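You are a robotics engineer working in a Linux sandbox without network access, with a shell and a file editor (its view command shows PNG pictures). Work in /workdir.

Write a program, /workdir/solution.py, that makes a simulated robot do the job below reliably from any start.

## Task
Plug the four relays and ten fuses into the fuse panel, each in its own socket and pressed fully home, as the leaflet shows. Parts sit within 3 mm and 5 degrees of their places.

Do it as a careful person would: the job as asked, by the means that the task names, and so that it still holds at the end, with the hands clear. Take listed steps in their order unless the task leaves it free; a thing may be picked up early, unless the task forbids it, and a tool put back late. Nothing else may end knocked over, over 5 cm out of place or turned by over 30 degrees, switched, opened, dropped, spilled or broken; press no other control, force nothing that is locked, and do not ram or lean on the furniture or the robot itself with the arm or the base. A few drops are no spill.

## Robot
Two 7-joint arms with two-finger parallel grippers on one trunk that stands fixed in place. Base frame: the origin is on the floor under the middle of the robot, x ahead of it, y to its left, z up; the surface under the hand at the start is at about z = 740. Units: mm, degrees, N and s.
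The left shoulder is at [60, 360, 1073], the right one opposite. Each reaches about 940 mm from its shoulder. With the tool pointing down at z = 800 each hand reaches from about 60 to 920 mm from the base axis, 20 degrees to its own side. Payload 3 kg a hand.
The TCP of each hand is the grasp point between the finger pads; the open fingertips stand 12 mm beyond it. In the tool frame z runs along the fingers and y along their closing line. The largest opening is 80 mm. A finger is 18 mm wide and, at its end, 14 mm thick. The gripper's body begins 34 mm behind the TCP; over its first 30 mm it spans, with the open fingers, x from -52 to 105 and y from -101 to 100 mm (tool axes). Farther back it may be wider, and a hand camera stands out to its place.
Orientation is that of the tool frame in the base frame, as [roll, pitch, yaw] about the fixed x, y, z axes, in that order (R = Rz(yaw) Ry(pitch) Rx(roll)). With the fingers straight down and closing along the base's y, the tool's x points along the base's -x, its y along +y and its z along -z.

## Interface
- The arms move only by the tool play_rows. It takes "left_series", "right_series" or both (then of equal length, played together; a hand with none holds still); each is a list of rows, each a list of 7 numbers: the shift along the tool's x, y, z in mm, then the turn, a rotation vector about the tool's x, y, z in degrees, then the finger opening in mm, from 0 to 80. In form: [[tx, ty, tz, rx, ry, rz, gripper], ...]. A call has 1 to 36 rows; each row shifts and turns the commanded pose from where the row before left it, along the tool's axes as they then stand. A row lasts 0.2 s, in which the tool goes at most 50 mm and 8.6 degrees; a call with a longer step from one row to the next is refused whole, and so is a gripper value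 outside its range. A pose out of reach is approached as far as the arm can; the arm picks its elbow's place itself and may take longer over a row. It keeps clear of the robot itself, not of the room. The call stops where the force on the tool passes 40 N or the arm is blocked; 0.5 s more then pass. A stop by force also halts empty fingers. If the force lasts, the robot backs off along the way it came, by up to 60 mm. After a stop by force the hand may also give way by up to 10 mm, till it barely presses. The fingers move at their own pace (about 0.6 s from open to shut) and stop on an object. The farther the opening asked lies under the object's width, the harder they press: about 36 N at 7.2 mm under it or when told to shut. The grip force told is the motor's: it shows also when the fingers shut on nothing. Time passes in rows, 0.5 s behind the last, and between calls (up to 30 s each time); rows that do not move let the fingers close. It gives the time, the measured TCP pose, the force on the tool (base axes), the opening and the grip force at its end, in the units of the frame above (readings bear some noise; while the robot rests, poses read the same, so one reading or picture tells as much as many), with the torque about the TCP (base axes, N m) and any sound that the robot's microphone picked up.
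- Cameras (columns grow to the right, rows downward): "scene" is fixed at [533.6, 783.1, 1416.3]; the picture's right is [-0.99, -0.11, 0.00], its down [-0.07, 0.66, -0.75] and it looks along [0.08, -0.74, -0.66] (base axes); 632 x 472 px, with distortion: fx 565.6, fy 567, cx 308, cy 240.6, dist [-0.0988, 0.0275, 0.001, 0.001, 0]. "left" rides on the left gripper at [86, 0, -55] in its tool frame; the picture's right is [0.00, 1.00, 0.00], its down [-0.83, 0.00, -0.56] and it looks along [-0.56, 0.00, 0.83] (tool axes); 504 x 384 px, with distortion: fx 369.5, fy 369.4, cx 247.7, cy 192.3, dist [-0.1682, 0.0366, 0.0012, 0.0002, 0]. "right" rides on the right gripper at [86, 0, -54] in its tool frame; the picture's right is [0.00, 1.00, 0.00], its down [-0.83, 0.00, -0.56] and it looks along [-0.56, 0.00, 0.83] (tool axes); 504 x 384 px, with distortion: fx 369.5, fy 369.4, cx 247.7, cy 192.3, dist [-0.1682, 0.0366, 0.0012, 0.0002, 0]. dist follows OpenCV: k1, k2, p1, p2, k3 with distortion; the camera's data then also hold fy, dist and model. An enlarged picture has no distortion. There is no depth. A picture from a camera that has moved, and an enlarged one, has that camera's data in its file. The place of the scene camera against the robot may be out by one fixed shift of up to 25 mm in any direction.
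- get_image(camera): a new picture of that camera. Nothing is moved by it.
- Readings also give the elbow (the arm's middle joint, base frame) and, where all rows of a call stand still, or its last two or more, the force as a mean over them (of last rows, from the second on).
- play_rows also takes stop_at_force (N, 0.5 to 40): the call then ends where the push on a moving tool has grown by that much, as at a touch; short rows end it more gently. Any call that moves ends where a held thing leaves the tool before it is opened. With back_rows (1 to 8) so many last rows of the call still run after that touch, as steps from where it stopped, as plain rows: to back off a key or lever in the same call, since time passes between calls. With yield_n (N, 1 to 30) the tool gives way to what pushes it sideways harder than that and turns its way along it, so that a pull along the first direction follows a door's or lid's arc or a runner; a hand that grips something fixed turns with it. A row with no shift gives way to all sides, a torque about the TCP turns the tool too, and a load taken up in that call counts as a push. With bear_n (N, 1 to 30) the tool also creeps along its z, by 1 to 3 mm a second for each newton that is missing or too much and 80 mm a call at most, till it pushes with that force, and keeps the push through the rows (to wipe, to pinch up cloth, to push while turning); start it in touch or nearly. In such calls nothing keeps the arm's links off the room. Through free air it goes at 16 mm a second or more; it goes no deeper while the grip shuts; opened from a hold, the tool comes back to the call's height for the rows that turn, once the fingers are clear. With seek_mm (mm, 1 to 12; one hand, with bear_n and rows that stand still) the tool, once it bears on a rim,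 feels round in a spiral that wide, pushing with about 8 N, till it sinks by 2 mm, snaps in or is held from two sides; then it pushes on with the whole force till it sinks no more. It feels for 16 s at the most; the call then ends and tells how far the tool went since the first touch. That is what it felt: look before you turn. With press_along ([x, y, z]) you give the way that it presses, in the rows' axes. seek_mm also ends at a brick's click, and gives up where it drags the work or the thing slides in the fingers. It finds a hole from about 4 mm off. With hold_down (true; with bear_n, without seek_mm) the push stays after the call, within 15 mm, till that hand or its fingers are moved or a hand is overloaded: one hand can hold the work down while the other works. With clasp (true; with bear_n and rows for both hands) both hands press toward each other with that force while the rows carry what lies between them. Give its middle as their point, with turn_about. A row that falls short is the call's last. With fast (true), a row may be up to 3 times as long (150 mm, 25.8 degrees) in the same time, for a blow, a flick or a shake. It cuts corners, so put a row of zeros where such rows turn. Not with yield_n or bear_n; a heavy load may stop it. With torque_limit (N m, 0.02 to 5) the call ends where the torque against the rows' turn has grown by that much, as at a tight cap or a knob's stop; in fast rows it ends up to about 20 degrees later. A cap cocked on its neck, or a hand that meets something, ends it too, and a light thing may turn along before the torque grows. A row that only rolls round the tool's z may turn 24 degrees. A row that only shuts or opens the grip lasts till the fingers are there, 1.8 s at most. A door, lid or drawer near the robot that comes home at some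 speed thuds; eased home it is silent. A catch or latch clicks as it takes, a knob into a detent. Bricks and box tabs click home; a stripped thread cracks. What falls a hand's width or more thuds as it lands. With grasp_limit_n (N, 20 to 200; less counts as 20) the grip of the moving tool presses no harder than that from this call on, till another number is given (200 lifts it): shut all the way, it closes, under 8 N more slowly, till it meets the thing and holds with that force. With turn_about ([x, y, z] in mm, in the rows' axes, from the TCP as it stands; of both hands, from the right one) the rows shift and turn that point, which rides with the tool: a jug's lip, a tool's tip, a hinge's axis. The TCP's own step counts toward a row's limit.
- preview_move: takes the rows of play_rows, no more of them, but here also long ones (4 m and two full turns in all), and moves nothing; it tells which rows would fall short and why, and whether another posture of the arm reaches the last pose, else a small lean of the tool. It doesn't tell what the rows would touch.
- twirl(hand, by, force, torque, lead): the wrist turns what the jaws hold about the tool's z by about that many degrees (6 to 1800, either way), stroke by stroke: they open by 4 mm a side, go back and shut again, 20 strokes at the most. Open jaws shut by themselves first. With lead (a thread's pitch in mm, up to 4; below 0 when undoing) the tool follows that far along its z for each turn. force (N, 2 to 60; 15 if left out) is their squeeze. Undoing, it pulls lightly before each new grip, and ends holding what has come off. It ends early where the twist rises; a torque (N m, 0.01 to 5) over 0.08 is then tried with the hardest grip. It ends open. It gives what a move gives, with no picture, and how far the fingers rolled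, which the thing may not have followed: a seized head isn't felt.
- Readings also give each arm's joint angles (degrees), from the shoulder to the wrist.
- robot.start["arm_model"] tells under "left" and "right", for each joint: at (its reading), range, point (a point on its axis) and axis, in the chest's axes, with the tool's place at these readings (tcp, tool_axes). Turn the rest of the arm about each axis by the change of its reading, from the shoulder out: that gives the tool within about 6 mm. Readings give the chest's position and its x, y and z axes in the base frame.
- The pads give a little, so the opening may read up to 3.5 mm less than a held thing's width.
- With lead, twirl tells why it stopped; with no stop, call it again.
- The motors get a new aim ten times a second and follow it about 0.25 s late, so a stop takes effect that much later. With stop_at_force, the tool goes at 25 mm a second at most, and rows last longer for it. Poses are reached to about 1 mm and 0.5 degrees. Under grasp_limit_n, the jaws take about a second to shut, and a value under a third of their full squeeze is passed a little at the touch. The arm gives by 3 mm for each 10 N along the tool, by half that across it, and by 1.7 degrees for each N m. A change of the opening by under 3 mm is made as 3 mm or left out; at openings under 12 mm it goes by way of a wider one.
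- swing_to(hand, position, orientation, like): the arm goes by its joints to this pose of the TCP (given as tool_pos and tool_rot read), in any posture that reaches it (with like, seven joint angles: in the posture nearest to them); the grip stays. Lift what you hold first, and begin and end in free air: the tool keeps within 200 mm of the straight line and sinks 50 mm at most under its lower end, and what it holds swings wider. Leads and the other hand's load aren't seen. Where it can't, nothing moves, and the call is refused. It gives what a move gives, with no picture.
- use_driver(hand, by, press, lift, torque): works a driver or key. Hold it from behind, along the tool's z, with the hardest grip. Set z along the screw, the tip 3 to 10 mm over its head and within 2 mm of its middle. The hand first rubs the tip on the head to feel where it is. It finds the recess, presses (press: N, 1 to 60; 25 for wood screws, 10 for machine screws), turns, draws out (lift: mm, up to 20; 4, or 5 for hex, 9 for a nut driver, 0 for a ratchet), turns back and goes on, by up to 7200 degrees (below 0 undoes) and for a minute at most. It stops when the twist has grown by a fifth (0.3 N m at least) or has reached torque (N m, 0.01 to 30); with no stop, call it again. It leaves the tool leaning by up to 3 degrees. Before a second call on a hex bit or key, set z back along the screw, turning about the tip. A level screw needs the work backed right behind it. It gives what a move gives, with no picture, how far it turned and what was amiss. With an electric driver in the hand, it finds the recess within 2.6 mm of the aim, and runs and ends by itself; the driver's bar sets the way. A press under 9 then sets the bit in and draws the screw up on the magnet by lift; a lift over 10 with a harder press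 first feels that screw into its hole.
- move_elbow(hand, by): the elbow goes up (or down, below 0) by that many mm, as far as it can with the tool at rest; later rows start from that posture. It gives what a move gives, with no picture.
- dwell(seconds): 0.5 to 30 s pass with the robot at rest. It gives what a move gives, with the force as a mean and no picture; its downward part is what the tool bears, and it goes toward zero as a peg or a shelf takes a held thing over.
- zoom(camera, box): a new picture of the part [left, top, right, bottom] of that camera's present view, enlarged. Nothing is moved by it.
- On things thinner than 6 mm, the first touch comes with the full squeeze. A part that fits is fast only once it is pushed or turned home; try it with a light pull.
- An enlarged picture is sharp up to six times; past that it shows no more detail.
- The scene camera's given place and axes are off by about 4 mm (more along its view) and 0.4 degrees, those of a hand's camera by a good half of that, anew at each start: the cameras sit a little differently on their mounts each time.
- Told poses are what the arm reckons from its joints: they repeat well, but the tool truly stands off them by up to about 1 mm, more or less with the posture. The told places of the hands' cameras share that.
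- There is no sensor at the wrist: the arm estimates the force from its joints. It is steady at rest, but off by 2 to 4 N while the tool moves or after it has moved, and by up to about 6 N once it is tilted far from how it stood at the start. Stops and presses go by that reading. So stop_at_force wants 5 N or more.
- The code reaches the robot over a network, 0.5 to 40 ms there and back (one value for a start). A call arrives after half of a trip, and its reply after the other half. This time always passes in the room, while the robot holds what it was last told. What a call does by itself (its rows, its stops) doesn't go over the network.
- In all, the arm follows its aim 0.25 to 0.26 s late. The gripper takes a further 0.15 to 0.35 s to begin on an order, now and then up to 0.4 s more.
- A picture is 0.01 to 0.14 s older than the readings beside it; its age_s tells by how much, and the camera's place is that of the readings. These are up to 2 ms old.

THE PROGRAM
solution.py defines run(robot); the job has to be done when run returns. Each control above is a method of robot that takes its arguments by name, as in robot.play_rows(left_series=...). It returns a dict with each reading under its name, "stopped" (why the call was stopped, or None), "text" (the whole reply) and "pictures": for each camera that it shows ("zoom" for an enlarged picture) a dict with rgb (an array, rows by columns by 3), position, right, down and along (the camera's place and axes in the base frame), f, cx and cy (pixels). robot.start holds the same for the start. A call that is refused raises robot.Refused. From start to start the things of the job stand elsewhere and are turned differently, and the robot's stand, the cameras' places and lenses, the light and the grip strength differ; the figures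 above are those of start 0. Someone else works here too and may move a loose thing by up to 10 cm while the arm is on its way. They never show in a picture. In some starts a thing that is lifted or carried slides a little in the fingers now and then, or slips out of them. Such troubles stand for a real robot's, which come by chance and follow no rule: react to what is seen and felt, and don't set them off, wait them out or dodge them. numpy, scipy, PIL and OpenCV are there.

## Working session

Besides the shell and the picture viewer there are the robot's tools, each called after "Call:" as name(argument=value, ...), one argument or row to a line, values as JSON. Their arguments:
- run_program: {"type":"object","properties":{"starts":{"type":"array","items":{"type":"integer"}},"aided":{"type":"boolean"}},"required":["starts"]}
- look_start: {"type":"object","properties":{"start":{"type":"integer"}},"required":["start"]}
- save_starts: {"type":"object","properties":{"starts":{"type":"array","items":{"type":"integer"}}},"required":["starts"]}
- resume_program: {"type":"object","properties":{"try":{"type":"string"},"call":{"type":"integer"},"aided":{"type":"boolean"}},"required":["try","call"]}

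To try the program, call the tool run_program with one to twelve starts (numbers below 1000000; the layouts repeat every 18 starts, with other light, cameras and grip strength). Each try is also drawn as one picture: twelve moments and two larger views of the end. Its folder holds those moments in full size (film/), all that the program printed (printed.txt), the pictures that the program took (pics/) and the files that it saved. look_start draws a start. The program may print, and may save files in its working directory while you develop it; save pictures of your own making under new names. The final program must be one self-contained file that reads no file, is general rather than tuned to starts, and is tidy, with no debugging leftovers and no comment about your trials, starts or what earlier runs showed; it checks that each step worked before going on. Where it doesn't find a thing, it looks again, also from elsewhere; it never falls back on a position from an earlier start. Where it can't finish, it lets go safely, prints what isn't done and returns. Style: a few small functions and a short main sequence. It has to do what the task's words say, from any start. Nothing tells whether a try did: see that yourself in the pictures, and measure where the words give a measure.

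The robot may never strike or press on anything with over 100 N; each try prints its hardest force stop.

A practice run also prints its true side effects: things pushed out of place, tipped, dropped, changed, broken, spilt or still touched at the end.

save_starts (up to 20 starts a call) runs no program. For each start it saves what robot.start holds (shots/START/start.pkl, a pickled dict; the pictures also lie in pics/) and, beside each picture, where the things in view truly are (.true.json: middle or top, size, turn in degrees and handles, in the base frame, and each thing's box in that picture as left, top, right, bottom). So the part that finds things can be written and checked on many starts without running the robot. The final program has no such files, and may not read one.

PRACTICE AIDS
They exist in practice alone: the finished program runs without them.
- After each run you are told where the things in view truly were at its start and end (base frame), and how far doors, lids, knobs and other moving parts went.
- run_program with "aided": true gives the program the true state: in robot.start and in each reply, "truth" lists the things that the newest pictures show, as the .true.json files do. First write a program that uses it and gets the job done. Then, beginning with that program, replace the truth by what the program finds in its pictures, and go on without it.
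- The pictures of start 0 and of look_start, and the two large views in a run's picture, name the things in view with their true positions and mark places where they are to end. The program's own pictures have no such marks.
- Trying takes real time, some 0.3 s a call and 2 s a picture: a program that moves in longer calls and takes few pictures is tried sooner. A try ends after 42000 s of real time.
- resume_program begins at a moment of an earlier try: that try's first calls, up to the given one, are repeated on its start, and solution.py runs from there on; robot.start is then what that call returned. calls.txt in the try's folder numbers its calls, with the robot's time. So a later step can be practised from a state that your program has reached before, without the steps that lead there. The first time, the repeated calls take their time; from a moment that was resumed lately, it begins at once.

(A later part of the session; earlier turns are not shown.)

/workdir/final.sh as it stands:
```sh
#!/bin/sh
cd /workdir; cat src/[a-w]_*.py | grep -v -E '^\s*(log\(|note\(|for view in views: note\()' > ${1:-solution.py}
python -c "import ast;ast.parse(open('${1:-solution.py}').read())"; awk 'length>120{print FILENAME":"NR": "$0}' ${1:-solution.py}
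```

```bash
cd /workdir && ./final.sh && cmp solution.py tmp/final_v4.py && echo SAME && wc -l solution.py && python tmp/lint.py solution.py | grep -v shadows; grep -H -E "TROUBLE|LOST|CRASH|STOPPED|UNHOME|furniture|drag " runs/036*/log.txt | head -50; ls runs | tail -15
```

```text
SAME
1728 solution.py
unused globals ['run']
long fit_about 28
unused attrs set()
functions 161
runs/036_start7004/log.txt:91 furniture [886.71  30.68 -13.  ] [582.63 203.94   0.  ] [ 584.63 -324.06    0.  ]
runs/036_start7007/log.txt:100 furniture [1009.05   21.9    -1.  ] [ 684.56 -274.45    0.  ] [682.56 255.55   0.  ]
runs/036_start7011/log.txt:96 furniture [847.32  32.66   1.  ] [584.83 355.01   0.  ] [ 584.83 -174.99    0.  ]
runs/036_start7011/log.txt:774 STOPPED left stopped (left hand): the held thing left the tool; the commanded pose is now the measured one [ 41.1  26.8 -14.2 116.3  24.   42.6  61.8] [ 64.13  29.55 -31.57 120.99  29.08  35.82 102.27] [ 573.1    74.4   854.8    74.89 -153.41    5.56] [ 547.06   52.13  840.13  126.58 -125.99    1.85] [1.3 0.2 0.5]
runs/036_start7011/log.txt:774 TROUBLE red maxi fuse stopped (left hand): the held thing left the tool; the commanded pose is now the measured one 
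runs/036_start7012/log.txt:98 furniture [995.11  97.41   2.  ] [ 682.66 -273.89    0.  ] [684.66 256.11   0.  ]
runs/036_start7012/log.txt:726 drag green maxi fuse right 0 [763.73 -52.18 766.57   0.   180.     0.  ] [ -0. -80.   0.] True [ 0.47 -0.02 -0.07]
runs/036_start7013/log.txt:98 furniture [1009.28   61.76    0.  ] [734.78 305.76   0.  ] [ 734.78 -224.24    0.  ]
runs/036_start7013/log.txt:718 drag green maxi fuse left 80 [830.65  27.8  781.02  -0.   164.62 -20.53] [ 0. 40.  0.] False [ 0.45  0.3  -1.82]
runs/036_start7013/log.txt:763 drag green maxi fuse left 80 [833.31  34.97 780.93  -0.   164.62 -20.53] [ 0. 40.  0.] False [ 0.19  0.03 -2.03]
runs/036_start7013/log.txt:806 drag green maxi fuse left 80 [860.77 127.77 773.5   43.57 162.61   4.58] [ 0. 80.  0.] True [ 0.03  0.03 -1.4 ]
runs/036_start7013/log.txt:877 drag green maxi fuse left 80 [849.02 150.28 772.31  21.94 166.65   2.31] [ 0. 80.  0.] False [ 0.48  0.12 -3.21]
runs/036_start7013/log.txt:948 drag green maxi fuse left 80 [852.1  171.82 766.82  21.94 166.65   2.31] [ 0. 80.  0.] True [ 0.2  -0.12 -0.22]
runs/036_start7013/log.txt:1290 drag green blade fuse right 80 [828.5  -75.88 763.5  179.01  -0.    18.82] [ -0. -80.   0.] False [ 0.5   0.58 -1.6 ]
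runs/036_start7013/log.txt:1328 drag green blade fuse right 80 [829.07 -90.69 763.12  -0.   168.    -0.  ] [ -0. -80.   0.] False [ 0.53  0.89 -1.72]
runs/036_start7013/log.txt:1563 drag blue blade fuse right 0 [863.84 -98.9  759.63  -0.   160.    -0.  ] [-28.28 -28.28   0.  ] True [0.66 0.3  1.27]
runs/036_start7013/log.txt:1705 TROUBLE purple blade fuse its pins do not meet the panel 
runs/036_start7014/log.txt:96 furniture [845.45  38.06   0.  ] [ 582.95 -223.94    0.  ] [582.95 306.06   0.  ]
runs/036_start7014/log.txt:282 TROUBLE black relay it is not where it was 
runs/036_start7014/log.txt:501 TROUBLE green relay it is not well between the fingers 
runs/036_start7014/log.txt:723 STOPPED left stopped (left hand): the held thing left the tool; the commanded pose is now the measured one [ 42.7  17.9  16.6 134.  -10.2  29.3  -2.5] [ 44.89  17.73  14.54 133.89  -8.91  29.38  -3.51] [ 315.8   -88.6   846.9  -103.29 -147.24    0.04] [ 316.28  -88.72  847.09 -103.22 -147.25   -0.08] [ 0.8 -2.1 -0.6]
runs/036_start7014/log.txt:723 TROUBLE blue maxi fuse stopped (left hand): the held thing left the tool; the commanded pose is now the measured one 
runs/036_start7015/log.txt:97 furniture [1026.05 -103.31   10.  ] [ 732.99 -325.72    0.  ] [732.99 206.28   0.  ]
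runs/036_start7016/log.txt:100 furniture [994.7   17.88   6.  ] [ 682.72 -125.99    0.  ] [682.72 406.01   0.  ]
runs/036_start7016/log.txt:742 TROUBLE green maxi fuse it is not well between the fingers 
runs/036_start7016/log.txt:1127 drag green blade fuse right 0 [834.58 -30.66 759.39 -61.68 148.9   10.88] [-40.   -69.28   0.  ] False [0.92 0.66 0.51]
035_start7004
035_start7005
035_start7006
035_start7007
035_start7008
035_start7009
035_start7010
036_start7004
036_start7007
036_start7011
036_start7012
036_start7013
036_start7014
036_start7015
036_start7016
```

```bash
cd /workdir && sed -n 1,600p solution.py
```

```text
"""Plug the four relays and ten fuses into the fuse panel, in the order of the leaflet.

The hands' cameras find the panel by its print, and each part by its colour and outline. A part that lies on its side
is laid at the panel's front edge and taken again from behind, so that its pins point away from the hand. The pins are
set down on the panel, looked at, felt into their slots and pushed till they snap home. After any trouble the hand is
emptied and the part is sought afresh. Lengths are in mm, angles in degrees, forces in N; poses are 4 x 4 matrices.
"""
import copy
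import itertools
from collections import namedtuple
from contextlib import suppress

import cv2
import numpy as np
from numpy.linalg import inv, norm
from scipy.ndimage import gaussian_filter1d
from scipy.optimize import least_squares
from scipy.spatial.transform import Rotation


class Trouble(Exception):
    """A step did not work; the caller recovers and tries again."""


class Lost(Trouble):
    """A part is nowhere to be seen, or no hand gets at it."""


# A picture or a plan that leaves nothing to compute with counts as trouble too.
MISHAPS = (Trouble, ValueError, LookupError, cv2.error)


# ---------------------------------------------------------------- poses and boxes

UP = np.array([0.0, 0.0, 1.0])


def shift(x=0.0, y=0.0, z=0.0):
    pose = np.eye(4)
    pose[:3, 3] = x, y, z
    return pose


def turn(x=0.0, y=0.0, z=0.0):
    """A pose from a rotation vector in degrees."""
    pose = np.eye(4)
    pose[:3, :3] = Rotation.from_rotvec([x, y, z], degrees=True).as_matrix()
    return pose


def twist(six):
    """A pose from a shift and a rotation vector."""
    return shift(*six[:3]) @ turn(*six[3:6])


def untwist(pose):
    """A pose's shift and rotation vector."""
    return np.r_[pose[:3, 3], Rotation.from_matrix(pose[:3, :3]).as_rotvec(degrees=True)]


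def apply(pose, points):
    return np.asarray(points, float) @ pose[:3, :3].T + pose[:3, 3]


def moved(poses, by):
    poses = poses.copy()
    poses[..., :3, 3] += by
    return poses


def unit(vectors):
    return vectors / (norm(vectors, axis=-1, keepdims=True) + 1e-9)


def hand_pose(position, yaw, lean):
    """Fingers down and camera toward the robot, then leant (camera up) and turned."""
    return shift(*position) @ turn(z=yaw) @ turn(y=lean + 180)


Box = namedtuple("Box", "pose half")


def box(x, y, z):
    """A box from its three (low, high) ranges."""
    low, high = np.array([x, y, z], float).T
    return Box(shift(*(low + high) / 2), (high - low) / 2)


def placed(pose, boxes):
    return [Box(pose @ b.pose, b.half) for b in boxes]


def gap(points, boxes):
    """The signed distance of each point from the nearest box."""
    least = np.full(points.shape[:-1], 1e3)
    for b in boxes:
        out = np.abs((points - b.pose[:3, 3]) @ b.pose[:3, :3]) - b.half
        least = np.minimum(least, norm(np.maximum(out, 0), axis=-1) + np.minimum(out.max(-1), 0))
    return least


def near(boxes, point, reach):
    return [b for b in boxes if gap(point, [b]) < reach]


def hidden(points, eye, boxes):
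    """Which points have a box between them and the eye."""
    found = np.zeros((points - eye).shape[:-1], bool)
    for b in boxes:
        start = (points - b.pose[:3, 3]) @ b.pose[:3, :3]
        way = (eye - points) @ b.pose[:3, :3] + 1e-9
        one, two = (-b.half - start) / way, (b.half - start) / way
        enter, leave = np.minimum(one, two).max(-1), np.maximum(one, two).min(-1)
        found |= (enter < leave) & (leave > 0) & (enter < 1)
    return found


class Chain:
    """The kinematics of one arm, for many postures at once."""

    EASY, LEEWAY = np.array([0, 0, 0, 100, 0, 70, 0]), np.array([150, 120, 90, 200, 120, 400, 600])

    def __init__(self, start, hand):
        model, chest = start["arm_model"][hand], np.array(start["chest position"])
        self.at, self.axes = np.array(model["at"]), unit(np.array(model["axis"]))
        self.low, self.high = np.array(model["range"]).T
        self.points = np.array(model["point"]) + chest
        self.tool = shift(*(np.array(model["tcp"]) + chest))
        self.tool[:3, :3] = Rotation.from_matrix(np.array(model["tool_axes"]).T).as_matrix()
        self.crosses = np.cross(np.eye(3), self.axes[:, None])

    def forward(self, joints):
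        """The joints' points and axes, and the tool's pose."""
        angles = np.radians(joints - self.at)[..., None, None]
        turns = np.eye(3) + np.sin(angles) * self.crosses + (1 - np.cos(angles)) * (self.crosses @ self.crosses)
        steps = np.tile(np.eye(4), (len(joints), 7, 1, 1))
        steps[..., :3, :3] = turns
        steps[..., :3, 3] = self.points - (turns @ self.points[..., None])[..., 0]
        for k in range(1, 7):
            steps[:, k] = steps[:, k - 1] @ steps[:, k]
        points = (steps[..., :3, :3] @ self.points[..., None])[..., 0] + steps[..., :3, 3]
        return points, (steps[..., :3, :3] @ self.axes[..., None])[..., 0], steps[:, 6] @ self.tool

    def strain(self, joints):
        """Per joint: a cost that rises near its limits, and the slope of that cost."""
        pinch = np.exp(-np.stack([joints - self.low, self.high - joints]) / 12)
        off = (joints - self.EASY) / self.LEEWAY
        return 4 * pinch.sum(0) + off ** 2, (pinch[1] - pinch[0]) / 3 + 2 * off / self.LEEWAY

    def solve(self, goals, seeds, rounds=45):
        """Postures that put the tool at the goals, and their cost (inf where there is none)."""
        joints = np.array(seeds, float)
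        for left in range(rounds, -1, -1):
            points, axes, tools = self.forward(joints)
            askew = Rotation.from_matrix(goals[:, :3, :3] @ tools[:, :3, :3].transpose(0, 2, 1)).as_rotvec()
            error = np.hstack([(goals[:, :3, 3] - tools[:, :3, 3]) / 300, askew])
            if left == 0:
                break
            rates = np.concatenate([np.cross(axes, tools[:, None, :3, 3] - points) / 300, axes], 2)
            back = rates @ inv(rates.transpose(0, 2, 1) @ rates + 1e-3 * np.eye(6))
            ease = -np.clip(10 * self.strain(joints)[1], -0.3, 0.3) * (left > 6)
            step = ease + (back @ (error - (ease[:, None] @ rates)[:, 0])[..., None])[..., 0]
            step /= np.maximum(1, np.abs(step).max(1, keepdims=True) / 0.5)
            joints = np.clip(joints + np.degrees(step), self.low + 3, self.high - 3)
        return joints, np.where(norm(error, axis=1) < 2e-3, self.strain(joints)[0].sum(1), np.inf)


# ---------------------------------------------------------------- the things of the job
# Panel frame: origin in the middle of its top, x toward the relay row, z up.
# Part frame: origin under the body, x across the pins, z from the pins to the head,
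# so that a part which is home has the pose of its socket.

TABLE_LEVEL = 740.0
PANEL_HEIGHT = 50.0
PANEL_EDGE = -60.0
HOUSING = [box((-60, 60), (-115, 115), (-44, 0)), box((-63.5, 63.5), (-118.5, 118.5), (-44, -3))]
PLATE = [box((-80, 80), (-145, 145), (-50, -44))]
TABLE = [box((-385, 440), (-690, 2000), (-250, -50))]
WALLS = [box((-2000, 2000), (-1000, -735), (-800, 2000)), box((435, 1000), (-2000, 2000), (-800, 2000))]
CABLE_LINE = np.array([(60, 0, -26), (97, -1, -28), (113, -9, -32), (125, -28, -36), (130, -92, -40)], float)
LEAFLET = [Box(shift(69, 0, 131) @ turn(y=26.8), np.array([4.0, 218, 150])), box((0, 193), (-218, 218), (0, 4))]
LEAFLET_ZONE = [Box(shift(140, 0, -PANEL_HEIGHT) @ LEAFLET[0].pose, np.array([4.0, 400, 150]))]
HOLDERS = [box((-60, 60), (-80, 80), (0, 18)), box((-60, 60), (-60, 60), (0, 18))]


def tube(line, radius):
    """Boxes along a line of points."""
    pieces = []
    for a, b in zip(line, line[1:]):
        pose = shift(*(a + b) / 2)
        across = unit(np.cross(UP, b - a))
        pose[:3, :3] = np.c_[unit(b - a), across, np.cross(unit(b - a), across)]
        pieces.append(Box(pose, np.array([norm(b - a) / 2 + 1, radius, radius])))
    return pieces


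CABLE = tube(CABLE_LINE[:2], 10.5) + tube(CABLE_LINE[1:], 9.5)


def edge_samples(b, rounding, spacing, trim):
    """Rows of: a point of a box's edge, the normals of its two faces, and its rounding."""
    rows, half = [], b.half - rounding
    for along, one, two in ((0, 1, 2), (1, 2, 0), (2, 0, 1)):
        reach = b.half[along] - trim
        steps = np.linspace(-reach, reach, int(2 * reach / spacing) + 2) if reach > 0.3 else []
        for s1, s2, step in itertools.product((-1, 1), (-1, 1), steps):
            n1, n2 = s1 * np.eye(3)[one], s2 * np.eye(3)[two]
            rows.append(np.r_[b.pose[:3, 3] + (n1 + n2) * half + step * np.eye(3)[along], n1, n2, rounding])
    return np.array(rows)


class Shape:
    """A kind of part: the boxes of its body and pins, points along their edges, and the turns in which it fits."""

    def __init__(self, body, pins, rounding, spacing, turns):
        self.boxes, self.pins, self.turns = body + pins, pins, turns
        self.width, self.thickness = 2 * np.max([b.half for b in body], 0)[:2]
        self.height, self.pin = body[-1].pose[2, 3] + body[-1].half[2], 2 * pins[0].half[2]
        self.middle = np.array([0, 0, self.height / 2])
        self.radius = norm([self.width, self.thickness, self.height + self.pin]) / 2
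        plastic = np.vstack([edge_samples(b, rounding, spacing, rounding + 0.5) for b in body])
        metal = np.vstack([edge_samples(b, 0, spacing * 0.6, 1.3) for b in pins])
        metal = metal[metal[:, 2] < -0.5]
        self.edges, self.rim = np.vstack([plastic, metal]), 2 * (self.width + self.height) / spacing
        self.metal = np.arange(len(self.edges)) >= len(plastic)


def pin(x, y, wide, thick, long):
    return box((x - wide / 2, x + wide / 2), (y - thick / 2, y + thick / 2), (-long, 0))


def fuse(width, thickness, height, pitch, blade, spacing):
    """A flat body with a slightly wider head and two blades; it fits either way round."""
    w, t, neck = width / 2, thickness / 2, height - 2.3
    body = [box((0.4 - w, w - 0.4), (0.27 - t, t - 0.27), (0, neck)), box((-w, w), (-t, t), (neck, height))]
    return Shape(body, [pin(x, 0, *blade) for x in (-pitch / 2, pitch / 2)], 0.3, spacing, (0, 180))


RELAY = Shape([box((-13.95, 13.95), (-13.95, 13.95), (0, 24.9))],
              [pin(8, 0, 0.8, 6.4, 11)] + [pin(x, y, 6.4, 0.8, 11) for x, y in ((-8, 0), (0, 8.4), (0, -8.4))],
              1.15, 2.2, (0,))
MAXI = fuse(28.9, 8.7, 21.45, 16.5, (8.1, 0.8, 12.5), 2.0)
BLADE = fuse(18.9, 5.3, 12.4, 9.3, (5.3, 0.65, 6.8), 1.3)


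class Part:
    """A relay or fuse, with its socket's pose in the panel frame."""

    def __init__(self, colour, kind, shape, socket):
        self.name, self.colour, self.shape, self.socket = f"{colour} {kind}", colour, shape, socket


def socket_row(kind, shape, colours, x, y, pitch):
    return [Part(colour, kind, shape, shift(x, y - k * pitch)) for k, colour in enumerate(colours.split())]


# The leaflet's steps 2, 3 and 4, each from left to right.
STEPS = [socket_row("relay", RELAY, "black green grey yellow", 34, 78, 52),
         socket_row("maxi fuse", MAXI, "blue orange green red", -24, 92, 26),
         socket_row("blade fuse", BLADE, "yellow red green brown blue purple", -24, -18, 16.5)]
PARTS = sum(STEPS, [])


def socket_frames():
    """Points along the white frames printed round the sockets, and the lines' directions."""
    points, ways = [], []
    for part, side in itertools.product(PARTS, (-1, 1)):
        x, y = part.shape.width / 2 + 1.8, part.shape.thickness / 2 + 1.8
        along_x = [(t, side * y, 0) for t in np.linspace(2 - x, x - 2, 9)]
        along_y = [(side * x, t, 0) for t in np.linspace(2 - y, y - 2, int(y / 2) + 2)]
        points += list(apply(part.socket, along_x + along_y))
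        ways += [(1, 0, 0)] * len(along_x) + [(0, 1, 0)] * len(along_y)
    return np.array(points), np.array(ways, float)


PRINT, PRINT_WAYS = socket_frames()


def finger_boxes(opening):
    """The fingers as the hand's camera sees them, in the tool frame."""
    w = opening / 2
    return [box((-x, x), sorted((s * (w + a), s * (w + b))), z) for s in (-1, 1)
            for x, a, b, z in ((9.5, -0.5, 15, (-7, 12.5)), (11.5, 6, 29, (-40, -6)))]


# ---------------------------------------------------------------- pictures and model fitting

# Hues as log(red / green) and log(green / blue); greys as ranges of log brightness against the table's wood.
HUES = {"wood": (0.13, 0.205), "green": (-0.78, 0.62), "yellow": (0.15, 1.25), "blue": (-0.62, -0.56),
        "orange": (0.59, 1.05), "red": (1.2, 0.14), "brown": (0.43, 0.42), "purple": (0.46, -0.69)}
DEPTHS = {"wood": (0.9, 1.1), "brown": (0.75, 1.3), "orange": (0.75, 1.6)}
GREYS = {"black": (-3, -0.15), "grey": (-0.65, 0.45), "metal": (-0.55, 3), "white": (-0.3, 3), "plain": (-3, 0.45)}


class View:
    """An undistorted picture of a hand's camera, with the poses of camera and tool."""

    def __init__(self, picture, arm):
        self.rgb, self.f = picture["rgb"], picture["f"]
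        self.centre = np.array([picture["cx"], picture["cy"]]) - 0.5
        self.tool, self.pose = arm.pose, arm.pose @ arm.lens
        self.fingers = placed(self.tool, finger_boxes(arm.width))
        self.develop(arm.cast)

    def develop(self, cast):
        """The maps of tone, hue and light against the wood's; burnt is what an overexposed picture has bleached."""
        self.tone = np.log(cv2.GaussianBlur(self.rgb.astype(np.float32), (0, 0), 0.8) + 25)
        smooth = cv2.GaussianBlur(self.rgb.astype(np.float32), (0, 0), 0.7)
        self.clipped = smooth.max(2) > 247
        self.burnt = self.clipped & (smooth.min(2) > 190)
        self.burnt &= self.burnt.mean() > 0.2
        logs = np.log(smooth + 12)
        self.chroma, light = -np.diff(logs, axis=2) - np.float32(cast), logs.mean(2)
        wood = (likeness(self, "wood") > 0.5) | self.burnt
        self.light = np.where(self.burnt, 1, light - (np.median(light[wood]) if wood.mean() > 0.05 else 5.2))

    @property
    def eye(self):
        return self.pose[:3, 3]

    def nudged(self, pixels):
        """The same view with its picture shifted a little."""
        other = copy.copy(self)
        other.centre = self.centre + pixels
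        return other

    def project(self, points):
        local = (points - self.eye) @ self.pose[:3, :3]
        return self.centre + self.f * local[..., :2] / np.maximum(local[..., 2:], 1)

    def on_level(self, pixels, z):
        """Where the pixels' rays meet a level plane."""
        rays = ((pixels - self.centre) / self.f) @ self.pose[:3, :2].T + self.pose[:3, 2]
        return self.eye + rays * ((z - self.eye[2]) / np.minimum(rays[..., 2:], -1e-3))

    def scale(self, point):
        """Pixels for a millimetre at that point."""
        return self.f / max((point - self.eye) @ self.pose[:3, 2], 1)

    def inside(self, pixels, margin=3):
        return ((pixels > margin) & (pixels < np.array(self.rgb.shape[1::-1]) - 1 - margin)).all(-1)

    def sees(self, points, blockers):
        return self.inside(self.project(points)) & ~hidden(points, self.eye, blockers + self.fingers)

    def normals(self, points, ways):
        """The picture's normals of lines that run these ways through the points."""
        along = unit(self.project(points + 0.1 * ways) - self.project(points))
        return along[:, ::-1] * [-1, 1]


def likeness(view, colour):
    """For each pixel, from 0 to 1, how much it looks like that colour; "blank" is where there is no print."""
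    if colour == "blank":
        lines = cv2.morphologyEx(view.light, cv2.MORPH_TOPHAT, np.ones((7, 7)))
        return np.clip(1.5 - cv2.dilate(lines, np.ones((5, 5))) / 0.15, 0, 1)
    if colour in HUES:
        hue = np.float32(HUES[colour])
        depth = np.clip(view.chroma @ hue / (hue @ hue), *DEPTHS.get(colour, (0.45, 1.6)))[..., None]
        return np.exp(-(norm(view.chroma - depth * hue, axis=2) / (0.07 + 0.16 * norm(hue) * depth[..., 0])) ** 4)
    warmth = view.chroma @ unit(np.float32(HUES["wood"]))
    plain = np.clip(2.2 - 13 * warmth, 0, 1) * (norm(view.chroma, axis=2) < 0.3)
    low, high = GREYS[colour]
    return plain * np.clip(np.minimum(view.light - low, high - view.light) / 0.2 + 0.5, 0, 1)


def camera_pose(picture):
    pose = shift(*picture["position"])
    pose[:3, :3] = Rotation.from_matrix(np.c_[picture["right"], picture["down"], picture["along"]]).as_matrix()
    return pose


def sample(image, pixels):
    """An image's values at a two-dimensional array of pixel positions."""
    image, pixels = np.asarray(image, np.float32), np.ascontiguousarray(pixels, np.float32)
    return cv2.remap(image, pixels, None, cv2.INTER_LINEAR, borderMode=cv2.BORDER_REPLICATE)


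Match = namedtuple("Match", "view points normals pixels weights")


def match_lines(view, points, normals, reach, ridge):
    """Search across model lines for the picture's bright lines (ridge) or edges."""
    pixels, count = view.project(points), int(max(reach, 2) * 2) + 5
    steps = np.arange(-count, count + 1) * 0.5
    profile = sample(view.tone, pixels[:, None] + steps[:, None] * normals[:, None])
    if ridge:
        line = gaussian_filter1d(profile.mean(2), max(1.0, 0.5 * view.scale(points.mean(0))), axis=1)
        strength = line - np.percentile(line, 20, axis=1, keepdims=True)
    else:
        profile = np.exp(profile)
        strength = 4 * norm(gaussian_filter1d(profile / profile.mean(1, keepdims=True), 1.0, axis=1, order=1), axis=2)
    peaks = (strength[:, 1:-1] >= strength[:, :-2]) & (strength[:, 1:-1] > strength[:, 2:])
    appeal = peaks * np.sqrt(np.abs(strength[:, 1:-1])) * np.exp(-0.7 * (steps[1:-1] / max(reach, 2)) ** 2)
    rows, best = np.arange(len(points)), appeal.argmax(1) + 1
    before, top, after = (strength[rows, best + k] for k in (-1, 0, 1))
    found = steps[best] + np.clip(0.25 * (after - before) / (2 * top - before - after + 1e-6), -0.25, 0.25)
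    weights = np.clip((top - 0.04) / 0.12, 0, 1) * peaks.any(1)
    return Match(view, points, normals, pixels + found[:, None] * normals, weights)


def misses(match):
    """How many pixels each matched model point lies off its line in the picture."""
    return ((match.pixels - match.view.project(match.points)) * match.normals).sum(1)


def best_step(matches, pivot, slack, gone, tolerance):
    """The twist about the pivot, and each view's nudge, that fit the matches best; slack bounds gone plus step."""
    rows, errors, weights = [], [], []
    for k, m in enumerate(matches):
        if m:
            pull = np.stack([((m.view.project(m.points + 0.01 * e) - m.view.project(m.points)) * m.normals).sum(1)
                             for e in np.eye(3)], 1) / 0.01
            nudge = np.kron(np.eye(len(matches))[k], m.normals * m.view.scale(pivot))
            grain = max(tolerance * m.view.scale(pivot), 0.4)
            rows.append(np.hstack([pull, np.radians(np.cross(m.points - pivot, pull)), nudge]) / grain)
            errors.append(misses(m) / grain)
            weights.append(m.weights)
    rows, errors, weights = np.vstack(rows), np.concatenate(errors), np.concatenate(weights)
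    step, stiffness = np.zeros(len(slack)), 1 / np.square(slack)
    for _ in range(5):
        weighted = rows.T * weights / (1 + (errors - rows @ step) ** 2)
        step = np.linalg.solve(weighted @ rows + np.diag(stiffness), weighted @ errors - stiffness * gone)
    return step


def fit(matcher, views, guess, pivot, reaches, slack):
    """Draw a pose to the views' lines over ever shorter reaches (mm). Several views may disagree a little."""
    slack = np.r_[slack, np.full(2 * len(views), 0.7 if len(views) > 1 else 1e-3)]
    pose, gone = guess, np.zeros(len(slack))
    for reach in reaches + reaches[-1:]:
        here = apply(pose, pivot)
        nudges = gone[6:].reshape(-1, 2)
        matches = [matcher(view.nudged(by * view.scale(here)), pose, reach) for view, by in zip(views, nudges)]
        if not any(matches):
            break
        step = best_step(matches, here, slack, gone, reach / 4)
        pose, gone = shift(*here) @ twist(step) @ shift(*-here) @ pose, gone + step
    return pose, [m for m in matches if m]


def agreement(matches, tolerance):
    """The share of the visible model points that have a line of the picture within so many mm."""
    hits = [m.weights * (np.abs(misses(m)) < max(1, tolerance * m.view.scale(m.points.mean(0)))) for m in matches]
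    return np.concatenate(hits).mean() if hits else 0.0


def outline(shape, pose, view, blockers):
    """A part's visible edge points, their normals in the picture, and which are on its contour."""
    points = apply(pose, shape.edges[:, :3])
    one, two = shape.edges[:, 3:6] @ pose[:3, :3].T, shape.edges[:, 6:9] @ pose[:3, :3].T
    rays, ways = view.eye - points, np.cross(one, two)
    faces = ((one * rays).sum(1) > 0).astype(int) + ((two * rays).sum(1) > 0)
    out = unit(np.cross(ways, rays))
    out *= np.sign((out * (one + two)).sum(1))[:, None]
    points = points + shape.edges[:, 9:] * np.where(faces[:, None] == 1, out, unit(one + two))
    keep = (faces == 1) | (faces == 2) & ~shape.metal
    keep[keep] = view.sees(points[keep], blockers)
    outside = points + (0.15 + shape.edges[:, 9:] / 2) * unit(one + two)
    keep[keep] = ~hidden(outside[keep], view.eye, placed(pose, shape.boxes))
    normals = view.normals(points[keep], ways[keep])
    normals *= np.sign(((view.project(points + out) - view.project(points))[keep] * normals).sum(1) + 1e-9)[:, None]
    return points[keep], normals, (faces == 1)[keep], shape.metal[keep]


def fit_part(shape, views, guess, blockers, slack, reaches=(3, 3, 2, 2, 1.5, 1, 0.7, 0.5), pivot=None):
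    """A part's pose by its contour, and the share of the contour that the views confirm."""
    def matcher(view, pose, reach):
        points, normals, contour, _ = outline(shape, pose, view, blockers)
        if contour.sum() >= 6:
            return match_lines(view, points[contour], normals[contour], reach * view.scale(pose[:3, 3]), False)

    pose, matches = fit(matcher, views, guess, shape.middle if pivot is None else pivot, reaches, slack)
    return pose, agreement(matches, 0.4)


def fit_panel(view, guess, blockers, slack=(3, 3, 3, 0.3, 0.3, 1), reaches=(2, 2, 1.5, 1, 0.8)):
    """The panel's pose by its print, the share of the visible print that the view confirms, and its point count."""
    def matcher(view, pose, reach):
        points = apply(pose, PRINT)
        seen = view.sees(points + (0.5 + max(guess[2, 3] - pose[2, 3], 0)) * UP, blockers)
        if seen.sum() >= 12:
            normals = view.normals(points[seen], PRINT_WAYS[seen] @ pose[:3, :3].T)
            return match_lines(view, points[seen], normals, reach * view.scale(points[seen].mean(0)), True)

    pivot = apply(inv(guess), view.on_level(view.centre, guess[2, 3]))
    pose, matches = fit(matcher, [view], guess, pivot, reaches, slack)
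    return pose, agreement(matches, 0.5), sum(len(m.points) for m in matches)


def refit_panel(view, panel, blockers):
    """The panel's pose by a close view. The slots' rims can pass for print, so guesses to each side are tried too."""
    fits = [fit_panel(view, panel @ shift(*by), blockers, (0.7, 0.7, 0.2, 0.05, 0.05, 0.2), (1.2, 1, 0.8, 0.5))
            for by in ((0, 0), (0, -1.5), (0, 1.5), (-1.5, 0), (1.5, 0))]
    return next((pose for pose, share, _ in fits if share > 0.85), fits[0][0])


def level_grid(centre, reach, step):
    """A square of points on the centre's level, indexed by x and y."""
    steps = np.arange(-reach, reach + step / 2, step)
    return centre + np.stack(np.meshgrid(steps, steps, [0.0], indexing="ij"), -1)[:, :, 0]


def best_places(image, grid, pattern, yaws, count):
    """The poses at which a pattern fits best on an image of the grid, with their scores."""
    size, places = len(pattern), []
    image = np.pad(image.astype(np.float32), size // 2)
    for yaw in yaws:
        rotation = cv2.getRotationMatrix2D((size // 2,) * 2, yaw, 1)
        template = cv2.warpAffine(pattern.astype(np.float32), rotation, (size, size))
        score = cv2.matchTemplate(image, template, cv2.TM_CCORR) / pattern[pattern > 0].sum()
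        peaks = np.argwhere((score == cv2.dilate(score, np.ones((7, 7)))) & (score >= 0.6 * score.max()))
        places += [(score[i, j], shift(*grid[i, j]) @ turn(z=yaw)) for i, j in peaks[:200]]
    return sorted(places, key=lambda place: -place[0])[:count]


def find_panel(view, z):
    """The panel's pose by its print, and how well that fits."""
    grid = level_grid(view.on_level(view.centre, z), 260, 1)
    grey = cv2.GaussianBlur(view.tone.mean(2), (0, 0), 0.3 * view.scale(grid[260, 260]))
    pixels = view.project(grid)
    lines = cv2.morphologyEx(sample(grey, pixels), cv2.MORPH_TOPHAT, np.ones((4, 4)))
    lines = np.minimum(lines, 0.15) * view.inside(pixels)
    pattern = np.zeros((241, 241))
    pattern[tuple(np.round(PRINT[:, :2] + 120).astype(int).T)] = 1
    pattern = cv2.GaussianBlur(pattern, (0, 0), 1.3) - cv2.GaussianBlur(pattern, (0, 0), 3)
    tries = []
    for _, guess in best_places(lines, grid, pattern, np.arange(-30, 31, 2.0), 8):
        pose, share, count = fit_panel(view, guess, [], (9, 9, 9, 0.3, 0.3, 5), (3, 3, 2, 2, 1.5, 1))
        tries.append((pose, share * min(1, count / (0.7 * len(PRINT)))))
    return max(tries, key=lambda found: found[1])


def find_fingers(view, opening):
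    """Where the camera sees the point between its own fingers, by the seams of their dark tips (camera frame)."""
    seam = np.array([(8.55, opening / 2 + 9.55, z) for z in np.linspace(-3, 6, 10)]
                    + [(x, opening / 2 + 7.7, -6.1) for x in np.linspace(-5.5, 5.5, 10)])
    seam, best = np.vstack([seam, seam * [1, -1, 1]]), np.zeros(3)
    for step in (1.0, 0.4, 0.1):
        offsets = best + step * np.array(list(itertools.product(range(-8, 9), repeat=3)))
        contrast = sum(np.sign(out) * sample(view.tone.mean(2), view.project(apply(
            view.tool, seam + offsets[:, None] + out * np.sign(seam * [0, 1, 0])))) for out in (-1, -0.4, 0.4, 1))
        best = offsets[contrast.sum(1).argmax()]
    return apply(inv(view.pose) @ view.tool, best)


def calibrate(views, panel, fingers, lens):
    """The camera's true pose on the tool and the panel's pose, from the fingers and a panel of known height."""
    fits = [(view, *find_panel(view, panel[2, 3])) for view in views]
    seen = [(view.tool, inv(view.pose) @ fit_panel(view, pose, [], (4, 4, 4, 1.5, 1.5, 1), (1.5, 1, 0.8, 0.6))[0])
            for view, pose, quality in fits if quality > 0.6]
    if len(seen) < 2:
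        raise Trouble("the panel's print is not clear")

    def residuals(guess):
        camera, pose = lens @ twist(guess[:6]), panel @ twist(guess[6:])
        errors = [untwist(inv(pose) @ tool @ camera @ local) / [0.5, 0.5, 0.5, 0.1, 0.1, 0.1] for tool, local in seen]
        return np.concatenate(errors + [apply(camera, fingers) / 0.15,
                                        guess / [3, 3, 4, 0.3, 0.3, 0.3, 20, 20, 0.3, 0.02, 0.02, 5]])

    best = least_squares(residuals, np.zeros(12), loss="soft_l1").x
    return lens @ twist(best[:6]), panel @ twist(best[6:])

# ---------------------------------------------------------------- a part's pose from close pictures

class Clues:
    """Small maps of a view: edge strength in eight directions, then likeness to the part's colour and to metal."""

    PAD = 40

    def __init__(self, view, part, point, blockers, fineness):
        self.view, self.shape, self.blockers = view, part.shape, blockers
        self.zoom = min(1.0, fineness / view.scale(point))
        down, right = np.gradient(self.shrunk(view.tone), axis=(0, 1))
        total = np.sqrt((down ** 2 + right ** 2).sum(2)) + 1e-6
        maps = []
        for angle in np.arange(8) * np.pi / 8:
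            across = norm(right * np.cos(angle) + down * np.sin(angle), axis=2)
            maps.append(cv2.GaussianBlur(np.tanh(across / 0.06) * (across / total) ** 6, (0, 0), 0.6))
        maps += [self.shrunk(likeness(view, colour)) for colour in (part.colour, "metal")]
        self.maps = np.pad(np.float32(maps), [(0, 0), (self.PAD,) * 2, (self.PAD,) * 2])

    def shrunk(self, image):
        return cv2.resize(image, None, fx=self.zoom, fy=self.zoom, interpolation=cv2.INTER_AREA)

    def scores(self, pose, offsets):
        """How well the maps bear out the part at this pose, moved by each of the offsets."""
        points, normals, contour, metal = outline(self.shape, pose, self.view, self.blockers)
        middle = apply(pose, self.shape.middle)
        pixels, outward = self.view.project(points), normals * self.view.scale(middle)
        rim, pins = contour & ~metal, contour & metal
        ways = np.round(np.arctan2(normals[:, 1], normals[:, 0]) / (np.pi / 8)).astype(int) % 8
        # Each probe: which points, how many mm outside them, in which map, with what weight.
        probes = [(rim, 0, ways, 1.0), (pins, 0, ways, 0.7), (~contour, 0, ways, 0.3),
                  (rim, -1.2, 8, 0.6), (rim, 1.2, 8, -0.5), (pins, -0.4, 9, 0.3), (pins, 1.0, 9, -0.3)]
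        places = np.vstack([(pixels + out * outward)[which] for which, out, _, _ in probes])
        layers = np.concatenate([np.broadcast_to(layer, len(pixels))[which] for which, _, layer, _ in probes])
        weights = np.concatenate([np.full(which.sum(), weight, np.float32) for which, _, _, weight in probes])
        moves = np.round((self.view.project(middle + offsets) - self.view.project(middle)) * self.zoom).astype(int)
        moves = np.clip(moves, 9 - self.PAD, self.PAD - 9) @ [1, self.maps.shape[2]]
```

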